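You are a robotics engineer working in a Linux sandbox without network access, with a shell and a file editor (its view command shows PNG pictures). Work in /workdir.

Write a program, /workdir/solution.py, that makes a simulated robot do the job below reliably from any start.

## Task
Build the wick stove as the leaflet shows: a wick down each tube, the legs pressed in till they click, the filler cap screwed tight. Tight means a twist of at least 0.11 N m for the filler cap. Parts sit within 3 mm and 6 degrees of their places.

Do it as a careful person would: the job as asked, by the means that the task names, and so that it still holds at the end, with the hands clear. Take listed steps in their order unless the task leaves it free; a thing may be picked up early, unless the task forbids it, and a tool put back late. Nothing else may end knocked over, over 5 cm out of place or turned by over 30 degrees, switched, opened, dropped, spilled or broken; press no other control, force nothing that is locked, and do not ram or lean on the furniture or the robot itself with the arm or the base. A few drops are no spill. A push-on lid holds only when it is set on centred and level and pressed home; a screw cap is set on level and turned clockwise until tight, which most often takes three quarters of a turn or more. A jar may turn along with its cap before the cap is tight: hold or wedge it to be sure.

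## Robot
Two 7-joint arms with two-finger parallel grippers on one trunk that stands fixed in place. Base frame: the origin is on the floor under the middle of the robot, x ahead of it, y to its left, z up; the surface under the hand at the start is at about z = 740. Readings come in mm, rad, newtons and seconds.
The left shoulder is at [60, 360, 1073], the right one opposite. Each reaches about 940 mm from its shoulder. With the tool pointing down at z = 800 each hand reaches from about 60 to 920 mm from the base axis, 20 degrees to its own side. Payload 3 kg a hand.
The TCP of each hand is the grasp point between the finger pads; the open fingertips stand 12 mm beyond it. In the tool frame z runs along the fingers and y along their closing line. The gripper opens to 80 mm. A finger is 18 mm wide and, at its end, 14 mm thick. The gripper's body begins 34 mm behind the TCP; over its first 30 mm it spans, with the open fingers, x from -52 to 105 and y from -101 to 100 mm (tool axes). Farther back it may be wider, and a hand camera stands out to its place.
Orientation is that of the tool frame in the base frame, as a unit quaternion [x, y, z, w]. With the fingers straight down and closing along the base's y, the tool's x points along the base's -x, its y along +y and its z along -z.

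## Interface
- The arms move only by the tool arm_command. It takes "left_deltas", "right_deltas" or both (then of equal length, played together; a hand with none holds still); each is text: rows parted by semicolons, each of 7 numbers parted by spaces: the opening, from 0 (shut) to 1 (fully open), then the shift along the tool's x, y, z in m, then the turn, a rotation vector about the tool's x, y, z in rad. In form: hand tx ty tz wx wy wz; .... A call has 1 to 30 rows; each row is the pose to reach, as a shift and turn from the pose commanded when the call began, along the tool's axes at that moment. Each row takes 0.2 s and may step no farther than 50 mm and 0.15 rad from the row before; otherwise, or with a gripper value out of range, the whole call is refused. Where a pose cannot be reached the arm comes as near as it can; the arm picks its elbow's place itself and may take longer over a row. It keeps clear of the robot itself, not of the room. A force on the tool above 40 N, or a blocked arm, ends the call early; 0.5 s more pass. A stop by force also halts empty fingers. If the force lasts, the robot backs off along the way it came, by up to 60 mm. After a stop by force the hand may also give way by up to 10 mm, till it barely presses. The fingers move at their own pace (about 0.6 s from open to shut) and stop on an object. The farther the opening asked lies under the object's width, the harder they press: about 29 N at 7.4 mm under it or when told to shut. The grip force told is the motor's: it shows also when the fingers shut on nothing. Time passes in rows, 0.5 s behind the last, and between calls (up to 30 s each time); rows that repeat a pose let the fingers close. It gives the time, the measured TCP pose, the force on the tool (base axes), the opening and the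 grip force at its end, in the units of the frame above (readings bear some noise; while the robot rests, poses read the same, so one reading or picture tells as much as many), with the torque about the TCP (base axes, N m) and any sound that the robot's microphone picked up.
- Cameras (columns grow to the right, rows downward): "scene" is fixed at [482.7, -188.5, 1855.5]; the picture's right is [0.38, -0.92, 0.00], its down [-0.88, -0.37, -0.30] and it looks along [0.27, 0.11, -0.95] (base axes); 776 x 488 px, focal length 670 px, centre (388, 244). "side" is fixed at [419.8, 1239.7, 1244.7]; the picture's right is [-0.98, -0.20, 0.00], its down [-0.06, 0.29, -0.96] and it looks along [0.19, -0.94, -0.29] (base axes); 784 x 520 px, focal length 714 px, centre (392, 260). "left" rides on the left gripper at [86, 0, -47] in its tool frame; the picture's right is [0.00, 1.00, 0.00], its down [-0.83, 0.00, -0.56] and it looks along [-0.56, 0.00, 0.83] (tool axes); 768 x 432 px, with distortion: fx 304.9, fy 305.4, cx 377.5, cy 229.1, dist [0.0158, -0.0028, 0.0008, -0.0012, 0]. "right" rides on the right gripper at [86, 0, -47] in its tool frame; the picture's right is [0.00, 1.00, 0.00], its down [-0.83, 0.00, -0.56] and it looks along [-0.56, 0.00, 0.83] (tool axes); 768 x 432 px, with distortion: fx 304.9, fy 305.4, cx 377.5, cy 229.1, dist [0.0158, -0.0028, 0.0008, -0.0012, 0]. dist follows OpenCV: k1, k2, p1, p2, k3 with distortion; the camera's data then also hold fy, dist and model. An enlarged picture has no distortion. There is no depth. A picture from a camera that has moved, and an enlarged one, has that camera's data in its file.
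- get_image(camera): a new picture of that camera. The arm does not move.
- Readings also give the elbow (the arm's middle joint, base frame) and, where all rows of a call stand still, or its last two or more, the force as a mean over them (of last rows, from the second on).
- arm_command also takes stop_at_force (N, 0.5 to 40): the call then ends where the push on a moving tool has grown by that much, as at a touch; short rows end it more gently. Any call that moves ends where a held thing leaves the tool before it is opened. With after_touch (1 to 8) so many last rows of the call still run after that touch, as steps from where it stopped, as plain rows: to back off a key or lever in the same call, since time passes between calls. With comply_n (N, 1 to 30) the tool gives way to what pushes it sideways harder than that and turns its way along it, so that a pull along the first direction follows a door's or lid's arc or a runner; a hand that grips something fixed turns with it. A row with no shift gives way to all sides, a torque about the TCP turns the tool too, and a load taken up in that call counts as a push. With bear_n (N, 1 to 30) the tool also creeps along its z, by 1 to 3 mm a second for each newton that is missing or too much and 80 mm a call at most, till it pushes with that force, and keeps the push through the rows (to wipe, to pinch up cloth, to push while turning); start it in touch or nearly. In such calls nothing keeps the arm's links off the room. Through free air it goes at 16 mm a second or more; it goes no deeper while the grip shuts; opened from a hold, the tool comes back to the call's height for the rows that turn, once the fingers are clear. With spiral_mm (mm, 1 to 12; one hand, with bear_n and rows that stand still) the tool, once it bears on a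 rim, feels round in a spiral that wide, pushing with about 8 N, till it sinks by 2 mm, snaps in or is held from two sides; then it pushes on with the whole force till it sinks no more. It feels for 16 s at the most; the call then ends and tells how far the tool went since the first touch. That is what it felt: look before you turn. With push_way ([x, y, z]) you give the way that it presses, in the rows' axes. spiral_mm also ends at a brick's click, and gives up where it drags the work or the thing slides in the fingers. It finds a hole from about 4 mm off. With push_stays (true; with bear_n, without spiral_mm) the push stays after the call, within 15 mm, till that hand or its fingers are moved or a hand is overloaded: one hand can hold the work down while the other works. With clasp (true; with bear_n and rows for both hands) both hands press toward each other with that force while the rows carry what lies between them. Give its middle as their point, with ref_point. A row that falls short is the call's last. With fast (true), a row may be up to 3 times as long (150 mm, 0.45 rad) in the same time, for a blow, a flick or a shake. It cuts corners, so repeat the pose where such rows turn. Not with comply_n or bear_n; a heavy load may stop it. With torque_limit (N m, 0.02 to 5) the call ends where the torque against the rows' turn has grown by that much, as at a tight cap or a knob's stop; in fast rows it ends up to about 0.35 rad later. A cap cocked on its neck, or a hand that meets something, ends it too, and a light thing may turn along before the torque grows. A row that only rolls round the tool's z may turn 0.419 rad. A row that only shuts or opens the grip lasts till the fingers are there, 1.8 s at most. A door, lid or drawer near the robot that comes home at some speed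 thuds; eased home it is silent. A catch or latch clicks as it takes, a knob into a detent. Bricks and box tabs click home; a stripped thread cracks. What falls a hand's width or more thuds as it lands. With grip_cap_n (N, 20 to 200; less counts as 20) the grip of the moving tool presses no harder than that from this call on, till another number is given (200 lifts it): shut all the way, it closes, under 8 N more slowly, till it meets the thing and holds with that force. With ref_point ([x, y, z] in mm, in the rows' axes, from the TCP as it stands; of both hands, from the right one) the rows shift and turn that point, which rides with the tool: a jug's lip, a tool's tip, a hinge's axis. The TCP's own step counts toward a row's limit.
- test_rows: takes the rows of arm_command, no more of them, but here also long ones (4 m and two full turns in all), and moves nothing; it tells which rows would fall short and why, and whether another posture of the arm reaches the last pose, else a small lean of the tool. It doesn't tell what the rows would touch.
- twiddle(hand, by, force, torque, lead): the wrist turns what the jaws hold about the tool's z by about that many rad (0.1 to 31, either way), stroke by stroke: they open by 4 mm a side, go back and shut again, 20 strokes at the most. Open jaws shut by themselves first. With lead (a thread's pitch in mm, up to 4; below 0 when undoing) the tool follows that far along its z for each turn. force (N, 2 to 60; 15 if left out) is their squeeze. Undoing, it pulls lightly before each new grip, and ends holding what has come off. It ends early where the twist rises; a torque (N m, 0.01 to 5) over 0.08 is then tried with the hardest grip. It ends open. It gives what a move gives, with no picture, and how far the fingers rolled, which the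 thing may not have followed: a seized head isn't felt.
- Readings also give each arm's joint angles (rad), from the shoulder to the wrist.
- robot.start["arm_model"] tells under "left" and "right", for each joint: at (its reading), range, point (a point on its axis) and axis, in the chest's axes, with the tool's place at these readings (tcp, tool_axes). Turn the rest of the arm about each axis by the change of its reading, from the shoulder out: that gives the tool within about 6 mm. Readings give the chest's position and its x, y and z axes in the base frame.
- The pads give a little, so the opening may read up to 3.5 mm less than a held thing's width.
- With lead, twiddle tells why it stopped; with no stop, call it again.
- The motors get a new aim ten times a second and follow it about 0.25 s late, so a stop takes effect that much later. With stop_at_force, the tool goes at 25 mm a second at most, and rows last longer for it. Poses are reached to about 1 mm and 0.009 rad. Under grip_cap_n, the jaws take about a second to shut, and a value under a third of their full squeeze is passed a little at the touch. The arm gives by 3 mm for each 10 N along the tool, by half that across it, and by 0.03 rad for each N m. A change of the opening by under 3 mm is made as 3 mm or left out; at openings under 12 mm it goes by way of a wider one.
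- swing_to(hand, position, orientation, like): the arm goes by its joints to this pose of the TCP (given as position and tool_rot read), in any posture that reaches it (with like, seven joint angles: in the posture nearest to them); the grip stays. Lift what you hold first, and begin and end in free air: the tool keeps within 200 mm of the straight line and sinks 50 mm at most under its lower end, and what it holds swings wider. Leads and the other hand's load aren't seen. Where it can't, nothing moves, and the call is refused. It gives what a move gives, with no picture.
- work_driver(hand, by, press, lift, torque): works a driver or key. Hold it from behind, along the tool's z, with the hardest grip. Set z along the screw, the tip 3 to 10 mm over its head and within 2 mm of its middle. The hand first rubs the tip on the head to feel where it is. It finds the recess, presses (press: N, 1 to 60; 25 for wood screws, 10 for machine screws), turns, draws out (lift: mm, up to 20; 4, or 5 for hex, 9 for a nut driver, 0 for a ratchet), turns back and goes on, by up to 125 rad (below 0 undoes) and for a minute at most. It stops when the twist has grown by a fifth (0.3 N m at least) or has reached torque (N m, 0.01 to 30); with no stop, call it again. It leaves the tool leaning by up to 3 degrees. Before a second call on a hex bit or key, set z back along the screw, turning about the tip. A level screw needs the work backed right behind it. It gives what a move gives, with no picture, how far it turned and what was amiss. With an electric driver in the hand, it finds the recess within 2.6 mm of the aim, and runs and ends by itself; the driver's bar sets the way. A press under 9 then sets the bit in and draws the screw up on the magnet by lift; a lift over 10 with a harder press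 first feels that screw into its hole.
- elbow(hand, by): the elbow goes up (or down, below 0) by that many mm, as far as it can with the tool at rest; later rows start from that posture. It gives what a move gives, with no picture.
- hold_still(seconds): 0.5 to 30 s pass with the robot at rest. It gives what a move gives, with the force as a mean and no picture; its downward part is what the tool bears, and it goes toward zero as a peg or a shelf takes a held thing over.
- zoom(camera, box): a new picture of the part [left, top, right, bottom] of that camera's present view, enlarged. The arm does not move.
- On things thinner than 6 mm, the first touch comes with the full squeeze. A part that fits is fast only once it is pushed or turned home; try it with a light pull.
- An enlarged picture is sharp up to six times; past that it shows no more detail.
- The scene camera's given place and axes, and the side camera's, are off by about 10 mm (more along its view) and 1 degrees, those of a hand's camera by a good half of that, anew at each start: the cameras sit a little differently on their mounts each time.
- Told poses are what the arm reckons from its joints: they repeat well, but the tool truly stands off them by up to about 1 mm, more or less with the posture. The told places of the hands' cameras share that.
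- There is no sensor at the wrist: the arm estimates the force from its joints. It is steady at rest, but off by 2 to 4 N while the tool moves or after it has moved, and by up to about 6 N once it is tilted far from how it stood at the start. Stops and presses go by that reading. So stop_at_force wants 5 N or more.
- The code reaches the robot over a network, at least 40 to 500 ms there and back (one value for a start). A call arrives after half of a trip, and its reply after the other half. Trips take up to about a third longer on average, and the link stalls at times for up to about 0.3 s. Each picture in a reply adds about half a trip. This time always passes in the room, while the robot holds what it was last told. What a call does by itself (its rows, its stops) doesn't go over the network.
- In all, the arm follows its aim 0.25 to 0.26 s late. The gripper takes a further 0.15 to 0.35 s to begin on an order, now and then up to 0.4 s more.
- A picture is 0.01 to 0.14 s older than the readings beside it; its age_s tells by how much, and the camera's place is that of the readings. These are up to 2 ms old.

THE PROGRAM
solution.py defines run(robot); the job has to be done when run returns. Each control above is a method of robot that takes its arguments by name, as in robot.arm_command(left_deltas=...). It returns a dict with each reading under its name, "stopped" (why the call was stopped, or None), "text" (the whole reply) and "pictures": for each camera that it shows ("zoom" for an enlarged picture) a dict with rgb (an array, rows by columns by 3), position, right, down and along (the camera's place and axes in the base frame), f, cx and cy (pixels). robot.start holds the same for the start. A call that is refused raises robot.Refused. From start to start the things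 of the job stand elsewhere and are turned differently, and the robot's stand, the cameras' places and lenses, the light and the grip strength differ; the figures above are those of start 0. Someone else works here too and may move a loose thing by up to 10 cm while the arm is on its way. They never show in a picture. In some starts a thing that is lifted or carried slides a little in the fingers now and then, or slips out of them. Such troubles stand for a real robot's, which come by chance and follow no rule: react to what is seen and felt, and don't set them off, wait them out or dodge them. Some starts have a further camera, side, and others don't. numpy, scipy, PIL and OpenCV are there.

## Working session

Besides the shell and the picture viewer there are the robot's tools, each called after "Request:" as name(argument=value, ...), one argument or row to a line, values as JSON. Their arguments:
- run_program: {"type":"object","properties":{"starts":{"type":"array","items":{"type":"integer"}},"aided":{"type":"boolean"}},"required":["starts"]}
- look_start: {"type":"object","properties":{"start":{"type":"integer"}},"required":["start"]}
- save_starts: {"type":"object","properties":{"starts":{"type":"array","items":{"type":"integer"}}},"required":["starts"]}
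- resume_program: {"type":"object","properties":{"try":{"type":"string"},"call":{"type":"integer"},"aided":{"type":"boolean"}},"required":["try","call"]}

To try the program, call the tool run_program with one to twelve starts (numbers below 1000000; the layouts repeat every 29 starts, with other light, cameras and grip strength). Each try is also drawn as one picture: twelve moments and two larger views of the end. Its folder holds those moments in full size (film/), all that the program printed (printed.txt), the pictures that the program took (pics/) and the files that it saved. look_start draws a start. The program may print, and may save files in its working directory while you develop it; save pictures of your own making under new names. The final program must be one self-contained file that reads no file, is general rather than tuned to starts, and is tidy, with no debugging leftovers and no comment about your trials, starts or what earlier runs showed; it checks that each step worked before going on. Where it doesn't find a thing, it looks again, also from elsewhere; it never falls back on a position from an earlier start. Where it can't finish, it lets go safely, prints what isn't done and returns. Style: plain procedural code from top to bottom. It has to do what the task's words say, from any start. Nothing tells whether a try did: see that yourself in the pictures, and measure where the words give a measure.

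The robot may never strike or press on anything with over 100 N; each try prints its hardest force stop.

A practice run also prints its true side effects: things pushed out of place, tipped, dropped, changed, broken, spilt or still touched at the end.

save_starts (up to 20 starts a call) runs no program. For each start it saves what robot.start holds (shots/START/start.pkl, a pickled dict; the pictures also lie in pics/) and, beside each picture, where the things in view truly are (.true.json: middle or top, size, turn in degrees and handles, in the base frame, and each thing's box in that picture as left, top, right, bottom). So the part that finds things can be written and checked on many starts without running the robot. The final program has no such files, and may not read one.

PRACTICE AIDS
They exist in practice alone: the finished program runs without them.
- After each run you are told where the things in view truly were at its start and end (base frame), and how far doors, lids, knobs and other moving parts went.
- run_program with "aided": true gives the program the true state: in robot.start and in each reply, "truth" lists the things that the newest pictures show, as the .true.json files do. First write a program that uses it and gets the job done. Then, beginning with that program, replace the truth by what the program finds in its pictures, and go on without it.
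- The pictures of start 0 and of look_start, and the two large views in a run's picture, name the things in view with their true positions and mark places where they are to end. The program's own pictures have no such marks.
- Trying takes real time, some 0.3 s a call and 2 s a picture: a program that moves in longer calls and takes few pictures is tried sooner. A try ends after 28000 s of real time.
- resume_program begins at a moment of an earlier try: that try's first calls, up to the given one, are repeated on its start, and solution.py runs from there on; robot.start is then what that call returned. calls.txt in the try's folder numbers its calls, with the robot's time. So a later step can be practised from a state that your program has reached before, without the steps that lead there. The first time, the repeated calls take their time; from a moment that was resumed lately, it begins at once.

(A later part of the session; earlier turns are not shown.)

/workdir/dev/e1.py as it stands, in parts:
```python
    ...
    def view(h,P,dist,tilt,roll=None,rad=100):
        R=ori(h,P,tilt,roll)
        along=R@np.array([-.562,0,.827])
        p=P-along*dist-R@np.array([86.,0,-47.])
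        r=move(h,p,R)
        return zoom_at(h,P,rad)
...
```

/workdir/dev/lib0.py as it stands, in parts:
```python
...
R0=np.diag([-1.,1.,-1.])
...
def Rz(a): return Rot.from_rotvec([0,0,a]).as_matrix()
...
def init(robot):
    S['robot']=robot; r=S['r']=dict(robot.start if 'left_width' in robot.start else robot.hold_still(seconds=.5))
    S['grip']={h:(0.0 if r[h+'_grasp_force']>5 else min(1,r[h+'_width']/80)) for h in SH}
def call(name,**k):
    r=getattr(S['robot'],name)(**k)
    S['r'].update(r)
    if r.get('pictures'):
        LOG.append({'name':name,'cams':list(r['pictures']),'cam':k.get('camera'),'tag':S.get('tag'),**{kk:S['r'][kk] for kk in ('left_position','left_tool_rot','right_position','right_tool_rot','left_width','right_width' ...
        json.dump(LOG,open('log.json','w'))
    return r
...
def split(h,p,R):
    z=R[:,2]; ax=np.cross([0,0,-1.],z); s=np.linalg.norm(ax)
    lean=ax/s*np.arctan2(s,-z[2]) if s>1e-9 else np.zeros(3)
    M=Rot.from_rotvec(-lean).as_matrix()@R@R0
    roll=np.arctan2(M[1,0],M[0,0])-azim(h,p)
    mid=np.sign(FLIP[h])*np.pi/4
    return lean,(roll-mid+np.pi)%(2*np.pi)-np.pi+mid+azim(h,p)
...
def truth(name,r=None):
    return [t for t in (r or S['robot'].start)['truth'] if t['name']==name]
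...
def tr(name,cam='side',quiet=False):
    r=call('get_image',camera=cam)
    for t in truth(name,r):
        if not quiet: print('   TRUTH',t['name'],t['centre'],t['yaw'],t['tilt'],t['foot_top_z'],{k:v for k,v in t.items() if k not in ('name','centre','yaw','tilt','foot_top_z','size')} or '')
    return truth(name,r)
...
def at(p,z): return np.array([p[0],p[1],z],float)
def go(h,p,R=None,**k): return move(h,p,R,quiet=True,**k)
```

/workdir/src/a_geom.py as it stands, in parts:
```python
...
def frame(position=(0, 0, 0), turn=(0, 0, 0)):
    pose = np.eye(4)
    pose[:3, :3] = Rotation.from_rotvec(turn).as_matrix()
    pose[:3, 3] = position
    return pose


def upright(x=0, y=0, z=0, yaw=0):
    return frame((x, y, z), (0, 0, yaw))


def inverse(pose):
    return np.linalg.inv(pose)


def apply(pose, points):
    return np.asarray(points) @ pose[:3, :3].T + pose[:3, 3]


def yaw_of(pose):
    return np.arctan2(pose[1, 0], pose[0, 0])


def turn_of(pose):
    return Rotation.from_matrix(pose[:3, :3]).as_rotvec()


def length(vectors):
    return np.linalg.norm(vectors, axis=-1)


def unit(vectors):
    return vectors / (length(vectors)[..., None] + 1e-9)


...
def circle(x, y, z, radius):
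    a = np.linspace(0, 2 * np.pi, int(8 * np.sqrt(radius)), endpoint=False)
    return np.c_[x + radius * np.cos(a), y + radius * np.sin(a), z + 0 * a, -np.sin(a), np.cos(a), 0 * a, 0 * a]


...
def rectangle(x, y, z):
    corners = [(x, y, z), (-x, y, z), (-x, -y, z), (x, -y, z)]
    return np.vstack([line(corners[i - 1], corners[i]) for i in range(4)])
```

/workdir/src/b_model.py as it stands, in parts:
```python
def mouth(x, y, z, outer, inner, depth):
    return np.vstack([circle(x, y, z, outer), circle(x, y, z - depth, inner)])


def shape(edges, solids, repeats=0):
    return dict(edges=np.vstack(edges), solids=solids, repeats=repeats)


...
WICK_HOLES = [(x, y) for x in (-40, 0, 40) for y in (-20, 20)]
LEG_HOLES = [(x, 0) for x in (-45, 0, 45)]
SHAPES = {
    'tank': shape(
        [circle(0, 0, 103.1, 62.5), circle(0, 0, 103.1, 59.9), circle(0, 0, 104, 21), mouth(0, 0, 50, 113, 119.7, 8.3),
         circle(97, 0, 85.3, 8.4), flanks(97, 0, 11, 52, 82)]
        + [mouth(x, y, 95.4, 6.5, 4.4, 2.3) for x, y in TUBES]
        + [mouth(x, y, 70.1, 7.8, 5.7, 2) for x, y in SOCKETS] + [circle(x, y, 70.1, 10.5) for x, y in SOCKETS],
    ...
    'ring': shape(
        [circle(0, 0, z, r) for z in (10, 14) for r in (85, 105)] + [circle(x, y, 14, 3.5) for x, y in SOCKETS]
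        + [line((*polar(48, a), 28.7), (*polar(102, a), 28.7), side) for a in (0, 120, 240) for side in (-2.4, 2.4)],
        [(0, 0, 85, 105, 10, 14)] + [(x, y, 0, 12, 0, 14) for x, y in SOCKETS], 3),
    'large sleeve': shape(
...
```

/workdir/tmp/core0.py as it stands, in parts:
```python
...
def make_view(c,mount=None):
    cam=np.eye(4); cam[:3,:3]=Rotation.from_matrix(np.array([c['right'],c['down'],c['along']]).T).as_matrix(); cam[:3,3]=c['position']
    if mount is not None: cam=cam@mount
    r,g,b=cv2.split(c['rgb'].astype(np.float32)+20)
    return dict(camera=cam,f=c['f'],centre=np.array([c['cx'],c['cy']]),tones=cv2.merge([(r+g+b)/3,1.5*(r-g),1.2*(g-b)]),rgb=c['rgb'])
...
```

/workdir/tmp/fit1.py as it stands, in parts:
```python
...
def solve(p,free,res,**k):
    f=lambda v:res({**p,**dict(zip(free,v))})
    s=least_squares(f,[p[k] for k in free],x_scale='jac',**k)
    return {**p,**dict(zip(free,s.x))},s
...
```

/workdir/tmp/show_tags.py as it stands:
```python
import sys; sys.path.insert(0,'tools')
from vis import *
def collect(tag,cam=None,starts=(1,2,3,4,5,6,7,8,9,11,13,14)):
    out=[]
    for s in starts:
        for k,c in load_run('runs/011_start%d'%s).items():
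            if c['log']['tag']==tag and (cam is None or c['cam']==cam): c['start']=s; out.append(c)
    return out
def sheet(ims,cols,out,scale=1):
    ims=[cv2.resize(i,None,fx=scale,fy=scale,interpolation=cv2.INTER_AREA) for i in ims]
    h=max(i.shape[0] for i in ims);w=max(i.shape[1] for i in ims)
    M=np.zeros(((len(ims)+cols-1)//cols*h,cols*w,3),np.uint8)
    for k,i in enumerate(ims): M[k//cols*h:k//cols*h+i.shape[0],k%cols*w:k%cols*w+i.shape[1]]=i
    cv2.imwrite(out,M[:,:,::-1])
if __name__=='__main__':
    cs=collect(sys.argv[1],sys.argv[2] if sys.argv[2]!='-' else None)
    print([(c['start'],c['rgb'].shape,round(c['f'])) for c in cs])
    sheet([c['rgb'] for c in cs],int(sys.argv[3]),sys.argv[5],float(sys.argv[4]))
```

```bash
cd /workdir && sed -i 's/for z in (10, 14) for r in (85, 105)\]/for z in (10, 14) for r in (84, 105.4)]/; s/(0, 0, 85, 105, 10, 14)/(0, 0, 84, 105.4, 10, 14)/' src/b_model.py && cat > src/c_world.py <<'E'

SIDES = {'left': 1, 'right': -1}
readings = {}
openings = {}
mounts = {}
things = {}


class Trouble(Exception):
    """A step did not work."""


def kind(name):
    return name.rstrip(' 123456')


def where(name):
    if name == 'room':
        return np.eye(4)
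    if name in SIDES:
        return frame(readings[name + '_position'], Rotation.from_quat(readings[name + '_tool_rot']).as_rotvec())
    holder, pose = things[name]
    return where(holder) @ pose


def note(name, pose, holder=None):
    holder = holder or things[name][0]
    things[name] = holder, inverse(where(holder)) @ pose


def held_by(holder):
    return [name for name in things if things[name][0] == holder]


def family(name):
    return [name] + [member for child in held_by(name) for member in family(child)]


def known():
    return [name for root in ('room', *SIDES) for name in family(root)[1:]]


def outline(name):
    return apply(where(name), SHAPES[kind(name)]['edges'][:, :3])


def raised(pose, height):
    return upright(z=height) @ pose


def apart(first, second):
    return length(first[:3, 3] - second[:3, 3])


def cells(points):
    return np.round((points[..., :2] + (0, 1000)) / 2).clip(0, 999).astype(np.int32)


def height_map(skip, margin):
    heights = np.full((1000, 1000), TABLE, np.float32)
    for name in set(family('room')[1:]) - set(family(skip)):
        pose = where(name)
        pieces = [(apply(pose, mouth(x, y, top, outer, outer, top - bottom)[:, :3]), inner)
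                  for x, y, inner, outer, bottom, top in SHAPES[kind(name)]['solids']]
        for points, inner in pieces or [(outline(name), 0)]:
            layer = np.zeros_like(heights)
            cv2.fillConvexPoly(layer, cv2.convexHull(cells(points)), float(points[:, 2].max()))
            if inner and abs(pose[2, 2]) > 0.99:
                cv2.circle(layer, cells(points.mean(0)).tolist(), int(inner / 2), 0, -1)
            heights = np.maximum(heights, layer)
    return cv2.dilate(heights, cv2.getStructuringElement(cv2.MORPH_ELLIPSE, (margin | 1, margin | 1)))


def box_points(x, y, z, spacing):
    axes = [np.linspace(low, high, 2 + int((high - low) / spacing)) for low, high in (x, y, z)]
    return np.stack(np.meshgrid(*axes), -1).reshape(-1, 3)


def hand_points(opening):
    half = opening / 2
    finger = np.vstack([box_points((-9, 9), (half, half + 14), (-8, 12), 6),
                        box_points((-10, 10), (half, half + 20), (-18, -9), 8),
                        box_points((-11, 11), (half, half + 27), (-34, -19), 10)])
    return np.vstack([finger, finger * (1, -1, 1),
                      box_points((-22, 22), (-101, 101), (-44, -34), 11),
                      box_points((-32, 32), (-101, 101), (-64, -54), 14),
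                      box_points((-52, -20), (-35, 35), (-90, -47), 14),
                      box_points((35, 107), (-45, 45), (-78, -44), 14),
                      box_points((-55, 55), (-55, 55), (-200, -100), 30)])


def clearance(heights, points, pose):
    points = apply(pose, points)
    column, row = cells(points).T
    return (points[:, 2] - heights[row, column]).min()
E
cat > src/d_arm.py <<'E'


def shoulder(hand):
    return np.array(readings['chest position']) + (60, 360 * SIDES[hand], 0)


def bearing(hand, position):
    way = position[:2] - shoulder(hand)[:2]
    return np.arctan2(way[1], way[0])


def tool_pose(position, heading, tilt):
    return upright(*position, heading) @ frame(turn=(0, -np.radians(tilt), 0)) @ np.diag([1, -1, -1, 1])


def facing(hand, position, tilt, swivel=0):
    return tool_pose(position, bearing(hand, position) + SIDES[hand] * np.radians(swivel), tilt)


def lean_and_swivel(hand, pose):
    axis = np.cross(-UP, pose[:3, 2])
    lean = unit(axis) * np.arctan2(length(axis), -pose[2, 2])
    swivel = np.degrees(yaw_of(frame(turn=-lean) @ pose) - bearing(hand, pose[:3, 3])) * SIDES[hand]
    return lean, (swivel + 45) % 360 - 45


def overreach(hand, pose):
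    flange = pose[:3, 3] - 207 * pose[:3, 2] - shoulder(hand)
    along = flange @ pose[:3, 2]
    return np.hypot(length(flange - along * pose[:3, 2]) - 88, along) - 709


def within_reach(hand, pose):
    pose = pose.copy()
    while overreach(hand, pose) > 0:
        pose[:2, 3] -= unit(pose[:2, 3] - shoulder(hand)[:2]) * (overreach(hand, pose) + 0.1)
    return pose


def command(robot, hand, poses, **options):
    back = inverse(where(hand))
    rows = [(openings[hand] / 80, *(back @ pose)[:3, 3] / 1000, *turn_of(back @ pose)) for pose in poses]
    text = ';'.join(' '.join(f'{value:.6f}' for value in row) for row in rows)
    readings.update(robot.arm_command(**{hand + '_deltas': text}, **options))
    if held_by(hand) and readings[hand + '_width'] < 1.5:
        raise Trouble(f'the {held_by(hand)[0]} slipped out of the {hand} hand')
    return readings['stopped']


def path(hand, goal, stride):
    start = where(hand)
    (first_lean, first_swivel), (last_lean, last_swivel) = lean_and_swivel(hand, start), lean_and_swivel(hand, goal)
    first = np.r_[start[:3, 3], first_lean, bearing(hand, start[:3, 3]) + SIDES[hand] * np.radians(first_swivel)]
    last = np.r_[goal[:3, 3], last_lean, bearing(hand, goal[:3, 3]) + SIDES[hand] * np.radians(last_swivel)]
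    count = 1 + int(max(apart(start, goal) / stride, length((last - first)[3:]) / 0.125))
    return [within_reach(hand, frame(step[:3], step[3:6]) @ tool_pose((0, 0, 0), step[6], 0))
            for step in np.linspace(first, last, count + 1)[1:]]


def move(robot, hand, goal, stride=35):
    poses = path(hand, goal, stride)
    if command(robot, hand, poses[:22]):
        raise Trouble(f'the {hand} arm was stopped: {readings["stopped"]}')
    if len(poses) > 22:
        move(robot, hand, goal, stride)


def feel(robot, hand, goal, force=7):
    return command(robot, hand, path(hand, goal, max(3, apart(where(hand), goal) / 28)), stop_at_force=force)


def set_jaws(robot, hand, opening):
    openings[hand] = opening
    command(robot, hand, [where(hand)] * 2)
    return readings[hand + '_width']


def travel_height(hand):
    hanging = max([20] + [where(hand)[2, 3] - outline(name)[:, 2].min() for name in held_by(hand)])
    return max([TABLE + 137] + [outline(name)[:, 2].max() for name in family('room')[1:]]) + hanging + 16


def rise(robot, hand):
    lift = travel_height(hand) - where(hand)[2, 3]
    if lift > 2:
        move(robot, hand, raised(where(hand), lift), 20)


def travel(robot, hand, goal, opening=None):
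    rise(robot, hand)
    openings[hand] = opening or openings[hand]
    drop = travel_height(hand) - goal[2, 3]
    if drop > 2:
        move(robot, hand, raised(goal, drop))
    move(robot, hand, goal)


def park(robot, hand):
    rest = facing(hand, (600, 20 + 400 * SIDES[hand], TABLE + 320), 20)
    if apart(where(hand), rest) > 10:
        travel(robot, hand, rest)


def make_way(robot, hand):
    park(robot, 'left' if hand == 'right' else 'right')
E
cat > src/e_sight.py <<'E'


CAMERA = np.array([[0, -0.827, -0.562, 86], [1, 0, 0, 0], [0, -0.562, 0.827, -47], [0, 0, 0, 1]])
ON_TABLE = (10, 10, 0, 0, 0, 0.1)
ANY_WAY = (20, 20, 20, 0.03, 0.03, 0.1)


def take_view(robot, hand, points=None):
    mount = mounts.get(hand, np.eye(4))
    lens = robot.start['pictures'][hand]
    size = np.array(lens['rgb'].shape[1::-1])
    low, high = 0 * size, size
    if points is not None:
        points = apply(inverse(where(hand) @ CAMERA @ mount), points)
        pixels = points[:, :2] / points[:, 2:].clip(20) * lens['f'] + (lens['cx'], lens['cy'])
        low, high = (pixels.min(0) - 25).clip(0, size - 80), (pixels.max(0) + 25).clip(80, size)
    picture = robot.zoom(camera=hand, box=[int(value) for value in (*low, *high)])['pictures']['zoom']
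    return make_view(hand, picture)


def make_view(hand, picture):
    axes = Rotation.from_matrix(np.c_[picture['right'], picture['down'], picture['along']])
    red, green, blue = cv2.split(np.float32(picture['rgb']) + 20)
    return dict(hand=hand, camera=frame(picture['position'], axes.as_rotvec()) @ mounts.get(hand, np.eye(4)),
                f=picture['f'], centre=np.float32([picture['cx'], picture['cy']]),
                tones=cv2.merge([(red + green + blue) / 3, 1.5 * (red - green), 1.2 * (green - blue)]))


def project(view, edges, poses):
    seen_from = np.float32(inverse(view['camera']) @ poses)
    edges, axes = np.float32(edges), seen_from[..., :3, :3].swapaxes(-1, -2)
    points, tangents = edges[:, :3] @ axes + seen_from[..., None, :3, 3], edges[:, 3:6] @ axes
    points += unit(np.cross(points, tangents)) * edges[:, 6:]
    pixels = points[..., :2] / points[..., 2:].clip(1) * view['f'] + view['centre']
    return pixels, unit(np.cross(points, tangents)[..., :2]), points


def sample(image, pixels):
    return cv2.remap(image, np.float32(pixels), None, cv2.INTER_LINEAR, borderMode=cv2.BORDER_REPLICATE)


def behind(view, points, pose, solids):
    camera = inverse(pose) @ view['camera']
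    eye, rays = camera[:3, 3], points @ camera[:3, :3].T
    hidden = np.zeros(len(points), bool)
    for x, y, inner, outer, bottom, top in solids:
        offset = eye[:2] - (x, y)
        ends = np.sort(((bottom + 0.2, top - 0.2) - eye[2:]) / (rays[:, 2:] + 1e-9)).clip(0, 1)
        nearest = (-rays[:, :2] @ offset / (length(rays[:, :2]) ** 2 + 1e-9)).clip(*ends.T)
        radii = length(offset + np.c_[ends, nearest][..., None] * rays[:, None, :2])
        hidden |= (ends[:, 0] < ends[:, 1]) & (radii.min(1) < outer - 0.3) & (radii.max(1) > inner + 0.3)
    return hidden


def in_sight(view, edges, pose):
    pixels, _, points = project(view, edges, pose)
    shown = ((pixels > 3) & (pixels < np.array(view['tones'].shape[1::-1]) - 4)).all(1)
    half = readings[view['hand'] + '_width'] / 2
    fingers = [solid for side in (1, -1)
               for solid in ((0, side * (half + 7.5), 0, 10.5, -9, 13), (0, side * (half + 14), 0, 15, -40, -9))]
    shown &= ~behind(view, points, where(view['hand']), fingers)
    for name in known():
        shown &= ~behind(view, points, where(name), SHAPES[kind(name)]['solids'])
    return edges[shown]


def edge_offsets(view, pixels, normals, reach):
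    blur = max(0.8, reach / 8)
    tones = cv2.GaussianBlur(view['tones'], (0, 0), blur)
    offsets = np.linspace(-reach, reach, 33)
    spots = pixels[:, None] + normals[:, None] * offsets[:, None]
    light = sample(tones, spots)[..., 0].mean(1, keepdims=True)
    across, along = [length(sample(tones, spots + step) - sample(tones, spots - step)) / light
                     for step in (0.7 * blur * normals[:, None], 0.7 * blur * normals[:, None, ::-1] * (1, -1))]
    before, here, after = across[:, :-2], across[:, 1:-1], across[:, 2:]
    peaks = (here >= before) & (here > after) & (here > np.maximum(0.03, 1.7 * along[:, 1:-1]))
    exact = offsets[1:-1] + peaks * reach / 32 * (before - after) / np.minimum(before - 2 * here + after, -1e-6)
    best = np.arange(len(pixels)), np.argmax(peaks * np.sqrt(here) * np.exp(-(exact / reach) ** 2), 1)
    return exact[best], peaks[best]


def edges_of(name, whole=False):
    rows = []
    for member in family(name) if whole else [name]:
        pose, edges = inverse(where(name)) @ where(member), SHAPES[kind(member)]['edges']
        rows.append(np.c_[apply(pose, edges[:, :3]), edges[:, 3:6] @ pose[:3, :3].T, edges[:, 6]])
    return np.vstack(rows)


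def fit(view, name, freedom, reaches=(2.5, 1.5, 1, 0.8), pivot=None, whole=False):
    pivot = where(name) if pivot is None else pivot
    stiffness = (np.array(freedom) + 1e-6) ** -2.0
    total, edges = np.zeros(6), in_sight(view, edges_of(name, whole), where(name))
    if len(edges) < 12:
        return 0, 0
    for reach in reaches:
        pixels, normals, points = project(view, edges, where(name))
        scale = view['f'] / points[:, 2].mean()
        offsets, found = edge_offsets(view, pixels, normals, max(2, reach * scale))
        camera = inverse(pivot) @ view['camera']
        pulls = np.c_[normals, -(normals * points[:, :2]).sum(1) / points[:, 2]] @ camera[:3, :3].T
        slopes = np.c_[pulls, np.cross(apply(camera, points), pulls)] * view['f'] / points[:, 2:]
        step = np.zeros(6)
        for _ in range(5):
            weighted = slopes.T * found / (max(0.7, reach * scale / 3) ** 2 + (offsets - slopes @ step) ** 2)
            step = np.linalg.solve(weighted @ slopes + np.diag(stiffness), weighted @ offsets - stiffness * total)
        total += step
        note(name, pivot @ frame(step[:3], step[3:]) @ inverse(pivot) @ where(name))
    return np.mean(found & (abs(offsets - slopes @ step) < max(1, 0.5 * scale))), len(edges)


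def agreement(view, edges, poses, tolerance):
    depth = np.median((inverse(view['camera']) @ poses)[:, 2, 3]) - edges[:, 2].mean()
    blur = max(0.8, 0.4 * tolerance * view['f'] / max(depth, 80))
    tones = cv2.GaussianBlur(view['tones'], (0, 0), blur)
    gx, gy = cv2.Sobel(tones, -1, 1, 0, scale=blur / 8), cv2.Sobel(tones, -1, 0, 1, scale=blur / 8)
    xx, yy, xy = (gx * gx).sum(2), (gy * gy).sum(2), (gx * gy).sum(2)
    grain = cv2.merge([xx - yy, 2 * xy]) / (xx + yy + (0.025 * tones[..., 0]) ** 2)[..., None]
    grain = cv2.GaussianBlur(grain, (0, 0), blur)
    grain[[0, -1]] = grain[:, [0, -1]] = 0
    scores = []
    for batch in np.array_split(poses, 1 + len(poses) // 2000):
        pixels, normals, _ = project(view, edges, batch)
        (nx, ny), (cosine, sine) = normals.T, sample(grain, pixels).T
        scores.append((cosine * (nx * nx - ny * ny) + sine * 2 * nx * ny).mean(0))
    return np.concatenate(scores)


def poses_around(pose, span, step, yaws=(0,), lifts=(0,)):
    steps = np.arange(-(span // step), span // step + 1) * step
    shifts = np.stack(np.meshgrid(steps, steps, lifts), -1).reshape(-1, 1, 3)
    poses = np.tile(np.float32([upright(yaw=yaw) @ pose for yaw in yaws]), (len(shifts), 1, 1, 1))
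    poses[..., :3, 3] = pose[:3, 3] + shifts
    return poses.reshape(-1, 4, 4)


def thinned(edges, count):
    return edges[np.unique(np.linspace(0, len(edges) - 1, count).astype(int))]


def settle(view, name, span, turn):
    """Fit a thing that stands on the table within span and turn of its noted pose."""
    calibrated = view['hand'] in mounts
    yaws = np.arange(-turn, turn + 0.01, 0.05) if SHAPES[kind(name)]['repeats'] else [0]
    edges = in_sight(view, edges_of(name, True), where(name))
    if len(edges) < 20:
        return 0, 0
    poses = poses_around(where(name), span, 3, yaws, [0] if calibrated else range(-24, 25, 6))
    scores = agreement(view, thinned(edges, 60), poses, 3)
    poses = poses[np.argsort(-scores)[:1000]]
    best = poses[agreement(view, edges, poses, 3).argmax()]
    note(name, frame(best[:3, 3], turn_of(best)))
    return fit(view, name, ON_TABLE if calibrated else ANY_WAY, whole=name.endswith('block'))


def search(view, name):
    """Look for a thing all over the picture."""
    before = things.pop(name, None)
    repeats = SHAPES[kind(name)]['repeats']
    heights = height_map(name, 1)
    note(name, upright(*view['camera'][:2, 3], TABLE, yaw_of(before[1]) if before else 0), 'room')
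    edges = edges_of(name, True)
    edges = edges[edges[:, 2] > 12]
    poses = poses_around(where(name), 600, 5, np.arange(-1.55, 1.6, 0.1) if repeats == 2 else [0])
    column, row = cells(poses[:, :3, 3]).T
    middle = project(view, np.array([[0, 0, edges[:, 2].max(), 1, 0, 0, 0]]), poses)[0][:, 0]
    poses = poses[(heights[row, column] == TABLE) & ((middle > 0) & (middle < view['tones'].shape[1::-1])).all(1)]
    poses = poses[np.argsort(-agreement(view, thinned(edges, 30), poses, 5))[:8000]]
    poses = poses[np.argsort(-agreement(view, thinned(edges, 300), poses, 5))]
    results = []
    while len(poses) and len(results) < 4:
        note(name, np.float64(poses[0]))
        support, count = settle(view, name, 6, 0.1 if repeats in (0, 2) else np.pi / repeats)
        results.append((support * min(1, count / (0.5 * len(edges))), support, count, where(name)))
        poses = poses[length(poses[:, :2, 3] - poses[0, :2, 3]) > 15]
    del things[name]
    if before:
        things[name] = before
    return sorted(results, key=lambda result: -result[0])
E
cat > tmp/t_search.py <<'E'
import sys,time,pickle; sys.path.insert(0,'tools'); sys.path.insert(0,'tmp')
from show_tags import collect
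for f in 'a_geom b_model c_world d_arm e_sight'.split(): exec(open('src/%s.py'%f).read())
MM=pickle.load(open('tmp/mounts.pkl','rb'))
TN={'tank':'stove tank','ring':'pan ring','large sleeve':'large burner sleeve','small sleeve':'small burner sleeve','cap':'filler cap','leg block':'leg block','wick block':'wick block'}
for c in collect('survey',None,eval(sys.argv[1])):
    h=c['cam']; readings.update(c['log']); things.clear(); mounts.clear()
    for i,(x,y) in enumerate(WICK_HOLES): things['wick %d'%(i+1)]='wick block',upright(x,y,6)
    for i,(x,y) in enumerate(LEG_HOLES): things['leg %d'%(i+1)]='leg block',upright(x,y,6)
    out=[]
    for n in ['tank','tank','ring','large sleeve','leg block','wick block','small sleeve','cap']:
        t0=time.time(); v=make_view(h,c); R=search(v,n); t=[t for t in c['log']['truth'] if t['name']==TN[n]]
        good=[r for r in R if t and length(r[3][:2,3]-t[0]['centre'][:2])<(6 if mounts else 25)]; bad=[r for r in R if not any(r is g for g in good)]
        s='%s %s/%.2f'%(n[0]+n.split()[-1][:2],'%.2f'%good[0][0] if good else ' -- ' if t else ' no ',bad[0][0] if bad else 0)
        if n=='tank' and good: s+=' %d'%((np.degrees(yaw_of(good[0][3]))+90-t[0]['yaw']+180)%360-180)
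        out.append(s+'(%.0fs)'%(time.time()-t0))
        if (c['start'],h) not in MM: break
        if good and good[0][0]>.5 and mounts: note(n,good[0][3],'room')
        mounts[h]=MM[c['start'],h]
    print(c['start'],h[0],' '.join(out),flush=True)
E
(python tmp/t_search.py "(1,2,3,4,5,6)" > tmp/o1.txt 2>&1 &  python tmp/t_search.py "(7,8,9,11,13,14)" > tmp/o2.txt 2>&1; wait); cat tmp/o1.txt tmp/o2.txt
```

```text
1 l tta 0.83/0.00 0(3s) tta 0.82/0.35 0(2s) rri  -- /0.18(1s) lsl 0.97/0.41(1s) lbl  -- /0.29(5s) wbl 0.72/0.47(6s) ssl 0.92/0.46(1s) cca 0.81/0.16(1s)
1 r tta 0.89/0.24 0(3s) tta 0.89/0.30 0(2s) rri 0.90/0.24(1s) lsl 0.89/0.40(1s) lbl 0.74/0.46(5s) wbl 0.75/0.54(6s) ssl  -- /0.43(1s) cca 0.98/0.63(1s)
2 l tta 0.53/0.29 0(3s) tta 0.81/0.32 0(2s) rri  -- /0.26(1s) lsl 0.89/0.34(1s) lbl  -- /0.31(5s) wbl 0.71/0.49(6s) ssl 0.87/0.52(1s) cca  -- /0.40(1s)
2 r tta 0.89/0.29 0(3s) tta 0.89/0.30 0(2s) rri 0.90/0.21(1s) lsl  -- /0.41(1s) lbl 0.79/0.56(4s) wbl 0.67/0.46(6s) ssl  -- /0.35(1s) cca 0.80/0.60(1s)
3 l tta 0.87/0.00 0(3s) tta 0.86/0.33 0(2s) rri 0.88/0.25(1s) lsl 0.95/0.38(1s) lbl  -- /0.37(5s) wbl 0.73/0.36(6s) ssl 0.92/0.36(1s) cca 0.83/0.29(1s)
3 r tta 0.90/0.32 0(3s) tta 0.89/0.35 0(2s) rri 0.91/0.25(1s) lsl  -- /0.46(1s) lbl 0.78/0.48(5s) wbl  -- /0.35(5s) ssl  -- /0.43(1s) cca 1.00/0.69(1s)
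4 l tta 0.59/0.24 119(3s) tta 0.76/0.30 119(2s) rri  -- /0.24(1s) lsl 0.95/0.40(1s) lbl  -- /0.35(4s) wbl 0.81/0.58(6s) ssl 0.92/0.45(1s) cca  -- /0.46(1s)
4 r tta 0.88/0.21 0(3s) tta 0.89/0.31 0(2s) rri 0.87/0.21(1s) lsl 0.91/0.40(1s) lbl 0.76/0.51(5s) wbl  -- /0.26(6s) ssl  -- /0.30(1s) cca 0.99/0.55(1s)
5 l tta 0.86/0.00 0(3s) tta 0.86/0.34 0(2s) rri  -- /0.20(1s) lsl 0.98/0.42(1s) lbl 0.81/0.46(4s) wbl 0.75/0.49(5s) ssl 0.95/0.38(1s) cca 0.85/0.46(1s)
5 r tta 0.91/0.28 0(3s) tta 0.91/0.31 0(2s) rri 0.90/0.25(1s) lsl  -- /0.42(1s) lbl 0.87/0.41(5s) wbl  -- /0.32(6s) ssl  -- /0.44(1s) cca 0.99/0.71(1s)
6 l tta 0.84/0.00 0(3s)
6 r tta 0.91/0.37 -120(3s) tta 0.91/0.32 -120(2s) rri 0.91/0.27(1s) lsl  -- /0.23(1s) lbl 0.84/0.54(5s) wbl  -- /0.27(4s) ssl  -- /0.43(1s) cca 0.83/0.61(1s)
7 l tta 0.83/0.23 -1(3s) tta 0.83/0.29 0(2s) rri 0.79/0.33(2s) lsl 0.95/0.48(1s) lbl 0.78/0.52(5s) wbl 0.76/0.50(6s) ssl 0.89/0.56(1s) cca 0.84/0.47(1s)
7 r tta 0.90/0.18 0(3s) tta 0.89/0.31 0(2s) rri 0.91/0.25(1s) lsl  -- /0.34(1s) lbl 0.86/0.53(4s) wbl  -- /0.22(6s) ssl  -- /0.58(1s) cca 0.99/0.50(1s)
8 l tta 0.78/0.00 0(3s) tta 0.79/0.31 0(2s) rri 0.86/0.17(1s) lsl 0.97/0.41(1s) lbl  -- /0.30(5s) wbl 0.79/0.31(6s) ssl 0.92/0.45(1s) cca 0.85/0.30(1s)
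8 r tta 0.80/0.31 -120(3s) tta 0.88/0.33 0(2s) rri 0.92/0.33(1s) lsl  -- /0.38(1s) lbl 0.75/0.54(5s) wbl  -- /0.34(6s) ssl  -- /0.42(1s) cca  -- /0.64(1s)
9 l tta 0.87/0.00 0(3s) tta 0.86/0.34 0(2s) rri 0.92/0.45(1s) lsl 0.97/0.41(1s) lbl  -- /0.36(5s) wbl 0.79/0.37(5s) ssl  -- /0.45(1s) cca 0.91/0.40(1s)
9 r tta 0.92/0.33 0(3s) tta 0.92/0.33 0(2s) rri 0.89/0.34(2s) lsl  -- /0.45(1s) lbl 0.82/0.64(5s) wbl  -- /0.32(6s) ssl  -- /0.46(1s) cca 0.73/0.61(1s)
11 l tta 0.84/0.00 0(3s) tta 0.84/0.26 0(2s) rri  -- /0.17(1s) lsl 0.93/0.41(1s) lbl  -- /0.24(4s) wbl 0.73/0.50(6s) ssl 0.94/0.55(1s) cca 0.90/0.34(1s)
11 r tta 0.89/0.00 0(3s) tta 0.89/0.34 0(2s) rri 0.88/0.27(1s) lsl  -- /0.52(1s) lbl 0.77/0.49(5s) wbl  -- /0.27(5s) ssl  -- /0.35(1s) cca 1.00/0.62(1s)
13 l tta 0.86/0.41 0(3s) tta 0.87/0.31 0(2s) rri  -- /0.26(1s) lsl 0.98/0.39(1s) lbl  -- /0.29(5s) wbl 0.72/0.48(5s) ssl 0.97/0.38(1s) cca 0.91/0.42(1s)
13 r tta 0.86/0.21 0(3s) tta 0.87/0.26 0(2s) rri 0.88/0.42(2s) lsl 0.93/0.40(1s) lbl 0.76/0.45(5s) wbl 0.69/0.42(6s) ssl 0.99/0.42(1s) cca 0.92/0.70(1s)
14 l tta 0.72/0.00 119(3s)
14 r tta 0.86/0.00 0(3s) tta 0.87/0.30 0(2s) rri 0.88/0.31(1s) lsl  -- /0.41(1s) lbl 0.81/0.55(5s) wbl 0.75/0.41(5s) ssl  -- /0.38(1s) cca  -- /0.57(1s)
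```

```bash
cd /workdir && cat > tmp/t_col.py <<'E'
import sys,time,pickle; sys.path.insert(0,'tools'); sys.path.insert(0,'tmp')
from show_tags import collect
for f in 'a_geom b_model c_world d_arm e_sight'.split(): exec(open('src/%s.py'%f).read())
np.set_printoptions(precision=2,suppress=True,linewidth=200)
MM=pickle.load(open('tmp/mounts.pkl','rb'))
P={'stove tank':circle(0,0,50,108),'pan ring':circle(0,0,14,95),'large burner sleeve':circle(0,0,70.4,55.3),'small burner sleeve':circle(0,0,70,20),'filler cap':circle(0,0,20,14.5),'cotton wick':circle(0,0,62,1.5),'stove leg':circle(0,0,117,3),'wick block':rectangle(55,33,26),'leg block':rectangle(60,20,30)}
for tags in (['survey'],['wick block','leg block','pan ring','filler cap','small burner sleeve','large burner sleeve']):
  S={k:[] for k in [*P,'table']}
  for c in sum([collect(t) for t in tags],[]):
    h=c['cam']
    if (c['start'],h) not in MM: continue
    readings.update(c['log']); mounts[h]=MM[c['start'],h]; v=make_view(h,c)
    def col(e,T):
        e=in_sight(v,e,T)
        if len(e)<9: return
        s=sample(v['tones'],project(v,e,T)[0][None])[0]; return np.median(np.c_[s[:,0]/np.median(v['tones'][...,0]),s[:,1:]/s[:,:1],(s[:,1]+s[:,2])/s[:,0]],0)
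    for t in c['log']['truth']:
        if t['name'] in P:
            x=col(P[t['name']],upright(*t['centre'][:2],t['foot_top_z'][0],np.radians(t['yaw'])))
            if x is not None: S[t['name']].append(x)
    x=col(circle(0,0,0,150),upright(*v['camera'][:2,3],740))
    if x is not None: S['table'].append(x)
  for k,x in S.items():
    if x: print('%-20s'%k,len(x),*np.percentile(x,[0,10,50,90,100],axis=0).T)
E
python tmp/t_col.py
```

```text
stove tank           22 [0.65 0.65 0.73 0.78 0.79] [-1.26 -1.14 -0.94 -0.7  -0.6 ] [0.3  0.38 0.44 0.53 0.54] [-0.71 -0.64 -0.5  -0.31 -0.23]
pan ring             20 [0.34 0.34 0.37 0.43 0.44] [-0.11 -0.11  0.01  0.08  0.1 ] [0.06 0.14 0.24 0.33 0.33] [-0.    0.03  0.23  0.39  0.43]
large burner sleeve  15 [0.99 1.02 1.11 1.17 1.25] [0.   0.02 0.05 0.08 0.09] [0.11 0.12 0.15 0.17 0.19] [0.12 0.15 0.21 0.25 0.26]
small burner sleeve  11 [1.1  1.17 1.47 1.66 1.69] [-0.05 -0.05  0.02  0.04  0.05] [0.05 0.06 0.09 0.13 0.13] [0.01 0.05 0.11 0.13 0.18]
filler cap           20 [0.8  0.83 0.9  1.11 1.27] [0.27 0.35 0.44 0.49 0.5 ] [0.44 0.54 0.75 0.99 1.11] [0.72 0.9  1.22 1.49 1.53]
cotton wick          75 [1.08 1.21 1.39 1.64 1.75] [0.01 0.03 0.08 0.11 0.13] [0.13 0.14 0.18 0.21 0.24] [0.16 0.19 0.26 0.3  0.34]
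stove leg            36 [0.24 0.25 0.32 0.42 0.49] [0.02 0.05 0.17 0.27 0.33] [0.03 0.16 0.3  0.42 0.46] [0.1  0.21 0.47 0.65 0.79]
wick block           19 [0.84 0.92 1.13 1.27 1.3 ] [0.26 0.28 0.35 0.4  0.43] [0.31 0.33 0.41 0.47 0.52] [0.58 0.62 0.77 0.89 0.95]
leg block            20 [1.1  1.15 1.21 1.29 1.33] [0.24 0.27 0.32 0.37 0.42] [0.28 0.33 0.41 0.48 0.49] [0.56 0.63 0.74 0.84 0.89]
table                22 [0.8  0.81 0.89 0.96 1.02] [0.25 0.27 0.34 0.39 0.41] [0.24 0.33 0.38 0.42 0.43] [0.54 0.58 0.69 0.78 0.8 ]
stove tank           6 [0.84 0.85 0.86 1.   1.06] [-1.05 -1.02 -0.98 -0.79 -0.63] [0.32 0.36 0.46 0.52 0.52] [-0.59 -0.56 -0.51 -0.39 -0.3 ]
pan ring             12 [0.45 0.46 0.5  0.62 0.62] [-0.07 -0.05  0.01  0.07  0.1 ] [0.05 0.09 0.16 0.24 0.25] [0.03 0.05 0.17 0.31 0.35]
large burner sleeve  10 [1.2  1.23 1.35 1.51 1.67] [-0.04 -0.04  0.01  0.03  0.05] [0.09 0.1  0.12 0.14 0.15] [0.07 0.08 0.12 0.15 0.18]
small burner sleeve  13 [1.   1.02 1.12 1.69 1.97] [-0.06 -0.06  0.01  0.03  0.04] [0.08 0.08 0.12 0.17 0.18] [0.04 0.06 0.12 0.16 0.17]
filler cap           19 [0.73 0.78 0.88 0.97 0.99] [0.39 0.41 0.46 0.51 0.54] [0.97 1.01 1.14 1.16 1.18] [1.39 1.52 1.62 1.66 1.72]
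cotton wick          62 [1.15 1.18 1.28 1.42 1.65] [0.01 0.02 0.07 0.09 0.11] [0.14 0.16 0.19 0.21 0.21] [0.15 0.21 0.27 0.29 0.3 ]
stove leg            35 [0.24 0.25 0.29 0.34 0.35] [-0.11  0.01  0.18  0.3   0.36] [0.21 0.31 0.42 0.5  0.55] [0.25 0.33 0.57 0.78 0.87]
wick block           15 [0.9  0.91 0.95 1.04 1.08] [0.29 0.33 0.38 0.42 0.43] [0.37 0.41 0.45 0.53 0.57] [0.67 0.75 0.82 0.92 0.97]
leg block            18 [1.   1.05 1.26 1.62 1.64] [0.23 0.25 0.29 0.35 0.38] [0.28 0.33 0.42 0.47 0.49] [0.5  0.59 0.71 0.82 0.84]
table                65 [0.76 0.91 1.04 1.17 1.3 ] [0.02 0.27 0.33 0.38 0.43] [0.21 0.27 0.34 0.39 0.49] [0.26 0.55 0.66 0.75 0.82]
```

```bash
cd /workdir && head -60 runs/007_start10/calls.txt | tail -12 | cut -c1-150; cat > dev/e9.py <<'E'
def run(robot):
    init(robot)
    h='right'
    N=at(tr('filler cap')[0]['centre'],835); T=at(truth('stove tank',S['r'])[0]['centre'],0); a=np.arctan2(*(N-T)[1::-1]); R=Rz(a+.75)@R0
    go(h,at(N,900),R,grip=.5); go(h,at(N,860),R); move(h,N,R,step=5)
    for lim in (.2,.2,.2,.2,.25,.3,.35,.4,.5):
        go(h,N,R); call('arm_command',right_deltas='0 0 0 0 0 0 0');m0=S['r']['right_moment'][2]
        r=call('arm_command',right_deltas=';'.join('0 0 0 0 0 0 %.3f'%(.1*i) for i in range(1,16)),torque_limit=lim)
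        print(lim,'turned %.2f'%Rot.from_matrix(R.T@pose(h)[1]).as_rotvec()[2],m0,r['right_moment'][2],r['right_grasp_force'],(r['stopped'] or '')[:200 if lim==.25 else 20],[l for l in r['text'].split('\n') if 'heard' in l],end=' ')
        r=call('arm_command',right_deltas='.5 0 0 0 0 0 0');c=tr('filler cap',quiet=True)[0]; print(r['right_moment'][2],c['yaw'],c['foot_top_z'],truth('stove tank',S['r'])[0]['yaw'])
    go(h,at(N,900))
E
cat dev/lib0.py dev/e9.py > solution.py
```

```text
49 72.4 s arm_command
50 75.4 s arm_command
51 76.4 s arm_command
52 78.0 s arm_command
53 78.8 s arm_command
54 80.2 s arm_command
55 82.0 s arm_command
56 82.1 s get_image
57 84.0 s arm_command
58 84.1 s get_image
59 86.0 s arm_command
60 86.1 s get_image
```

Request:
resume_program(
  try="007_start10",
  call=80,
  aided=true,
)

```text
start 10: the program ran to its end; ended at 183 s after 51 calls; force stops 0; side effects: none; picture: runs/012_start10/film.png
truly, at the start (base frame, mm): stove tank middle [771.0, 2.0, 792.0], turned -79.0 degrees; cotton wick middle [701.0, 284.0, 777.0], turned -93.0 degrees; cotton wick middle [740.0, 282.0, 777.0], turned -93.0 degrees; cotton wick middle [699.0, 244.0, 777.0], turned -93.0 degrees; cotton wick middle [738.0, 242.0, 777.0], turned -93.0 degrees; cotton wick middle [697.0, 204.0, 777.0], turned -93.0 degrees; cotton wick middle [737.0, 202.0, 777.0], turned -93.0 degrees; small burner sleeve middle [656.0, 371.0, 776.0], turned -80.0 degrees; large burner sleeve middle [917.0, 240.0, 775.0], turned 99.0 degrees; pan ring middle [877.0, -316.0, 755.0], turned 89.0 degrees; filler cap middle [683.0, -252.0, 751.0], turned -81.0 degrees; stove leg middle [604.0, -198.0, 811.0], turned -90.0 degrees; stove leg middle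 [604.0, -243.0, 811.0], turned -90.0 degrees; stove leg middle [604.0, -288.0, 811.0], turned -90.0 degrees; leg block middle [604.0, -243.0, 755.0], turned -90.0 degrees; wick block middle [719.0, 243.0, 753.0], turned -93.0 degrees
truly, at the end (base frame, mm): stove tank middle [692.0, -6.0, 792.0], turned -81.0 degrees; cotton wick middle [701.0, 284.0, 777.0], turned -93.0 degrees; cotton wick middle [740.0, 282.0, 777.0], turned -93.0 degrees; cotton wick middle [699.0, 244.0, 777.0], turned -93.0 degrees; cotton wick middle [738.0, 242.0, 777.0], turned -93.0 degrees; cotton wick middle [697.0, 204.0, 777.0], turned -93.0 degrees; cotton wick middle [737.0, 202.0, 777.0], turned -93.0 degrees; small burner sleeve middle [656.0, 371.0, 776.0], turned -80.0 degrees; large burner sleeve middle [917.0, 240.0, 775.0], turned 99.0 degrees; pan ring middle [877.0, -316.0, 755.0], turned 89.0 degrees; filler cap middle [596.0, -22.0, 822.0], turned -53.0 degrees; stove leg middle [604.0, -198.0, 811.0], turned -90.0 degrees; stove leg middle [604.0, -243.0, 811.0], turned -90.0 degrees; stove leg middle [604.0, -288.0, 811.0], turned -90.0 degrees; leg block middle [604.0, -243.0, 755.0], turned -90.0 degrees; wick block middle [719.0, 243.0, 753.0], turned -93.0 degrees
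   TRUTH filler cap [597.0, -23.0, 824.0] 100.0 0 [813.0, 835.0] 
mv e[ 0.2 -0.4 -0.1] t 118.9 p [597.2, -23.4, 834.9] F [-0.3, 0.1, 0.0] M [0.06, 0.02, 0.1] w 39.0 g 0.0  
0.2 turned 1.49 0.11 0.05 23.0  [] 0.08 14.0 [812.0, 834.0] -79.0
0.2 turned 0.84 -0.09 -0.09 23.1 stopped in row 9 (ri [] 0.01 -34.0 [812.0, 834.0] -79.0
0.2 turned 0.37 0.0 -0.07 22.9 stopped in row 6 (ri [] 0.03 -44.0 [812.0, 834.0] -79.0
0.2 turned 0.13 -0.1 0.02 22.5 stopped in row 3 (ri [] 0.02 -51.0 [811.0, 833.0] -79.0
0.25 turned 0.06 0.0 0.02 23.3 stopped in row 2 (right hand): the torque grew by the amount asked; the commanded pose is now the measured one [] 0.08 -50.0 [812.0, 834.0] -79.0
0.3 turned 0.10 0.08 0.09 22.9 stopped in row 3 (ri [] 0.09 -51.0 [811.0, 833.0] -79.0
0.35 turned 1.50 0.15 0.18 23.1  [] 0.07 -52.0 [811.0, 833.0] -80.0
0.4 turned 0.16 0.01 0.04 22.7 stopped in row 3 (ri [] 0.07 -52.0 [811.0, 833.0] -80.0
0.5 turned 1.50 0.11 0.15 23.7  [] 0.08 -53.0 [811.0, 833.0] -81.0
```

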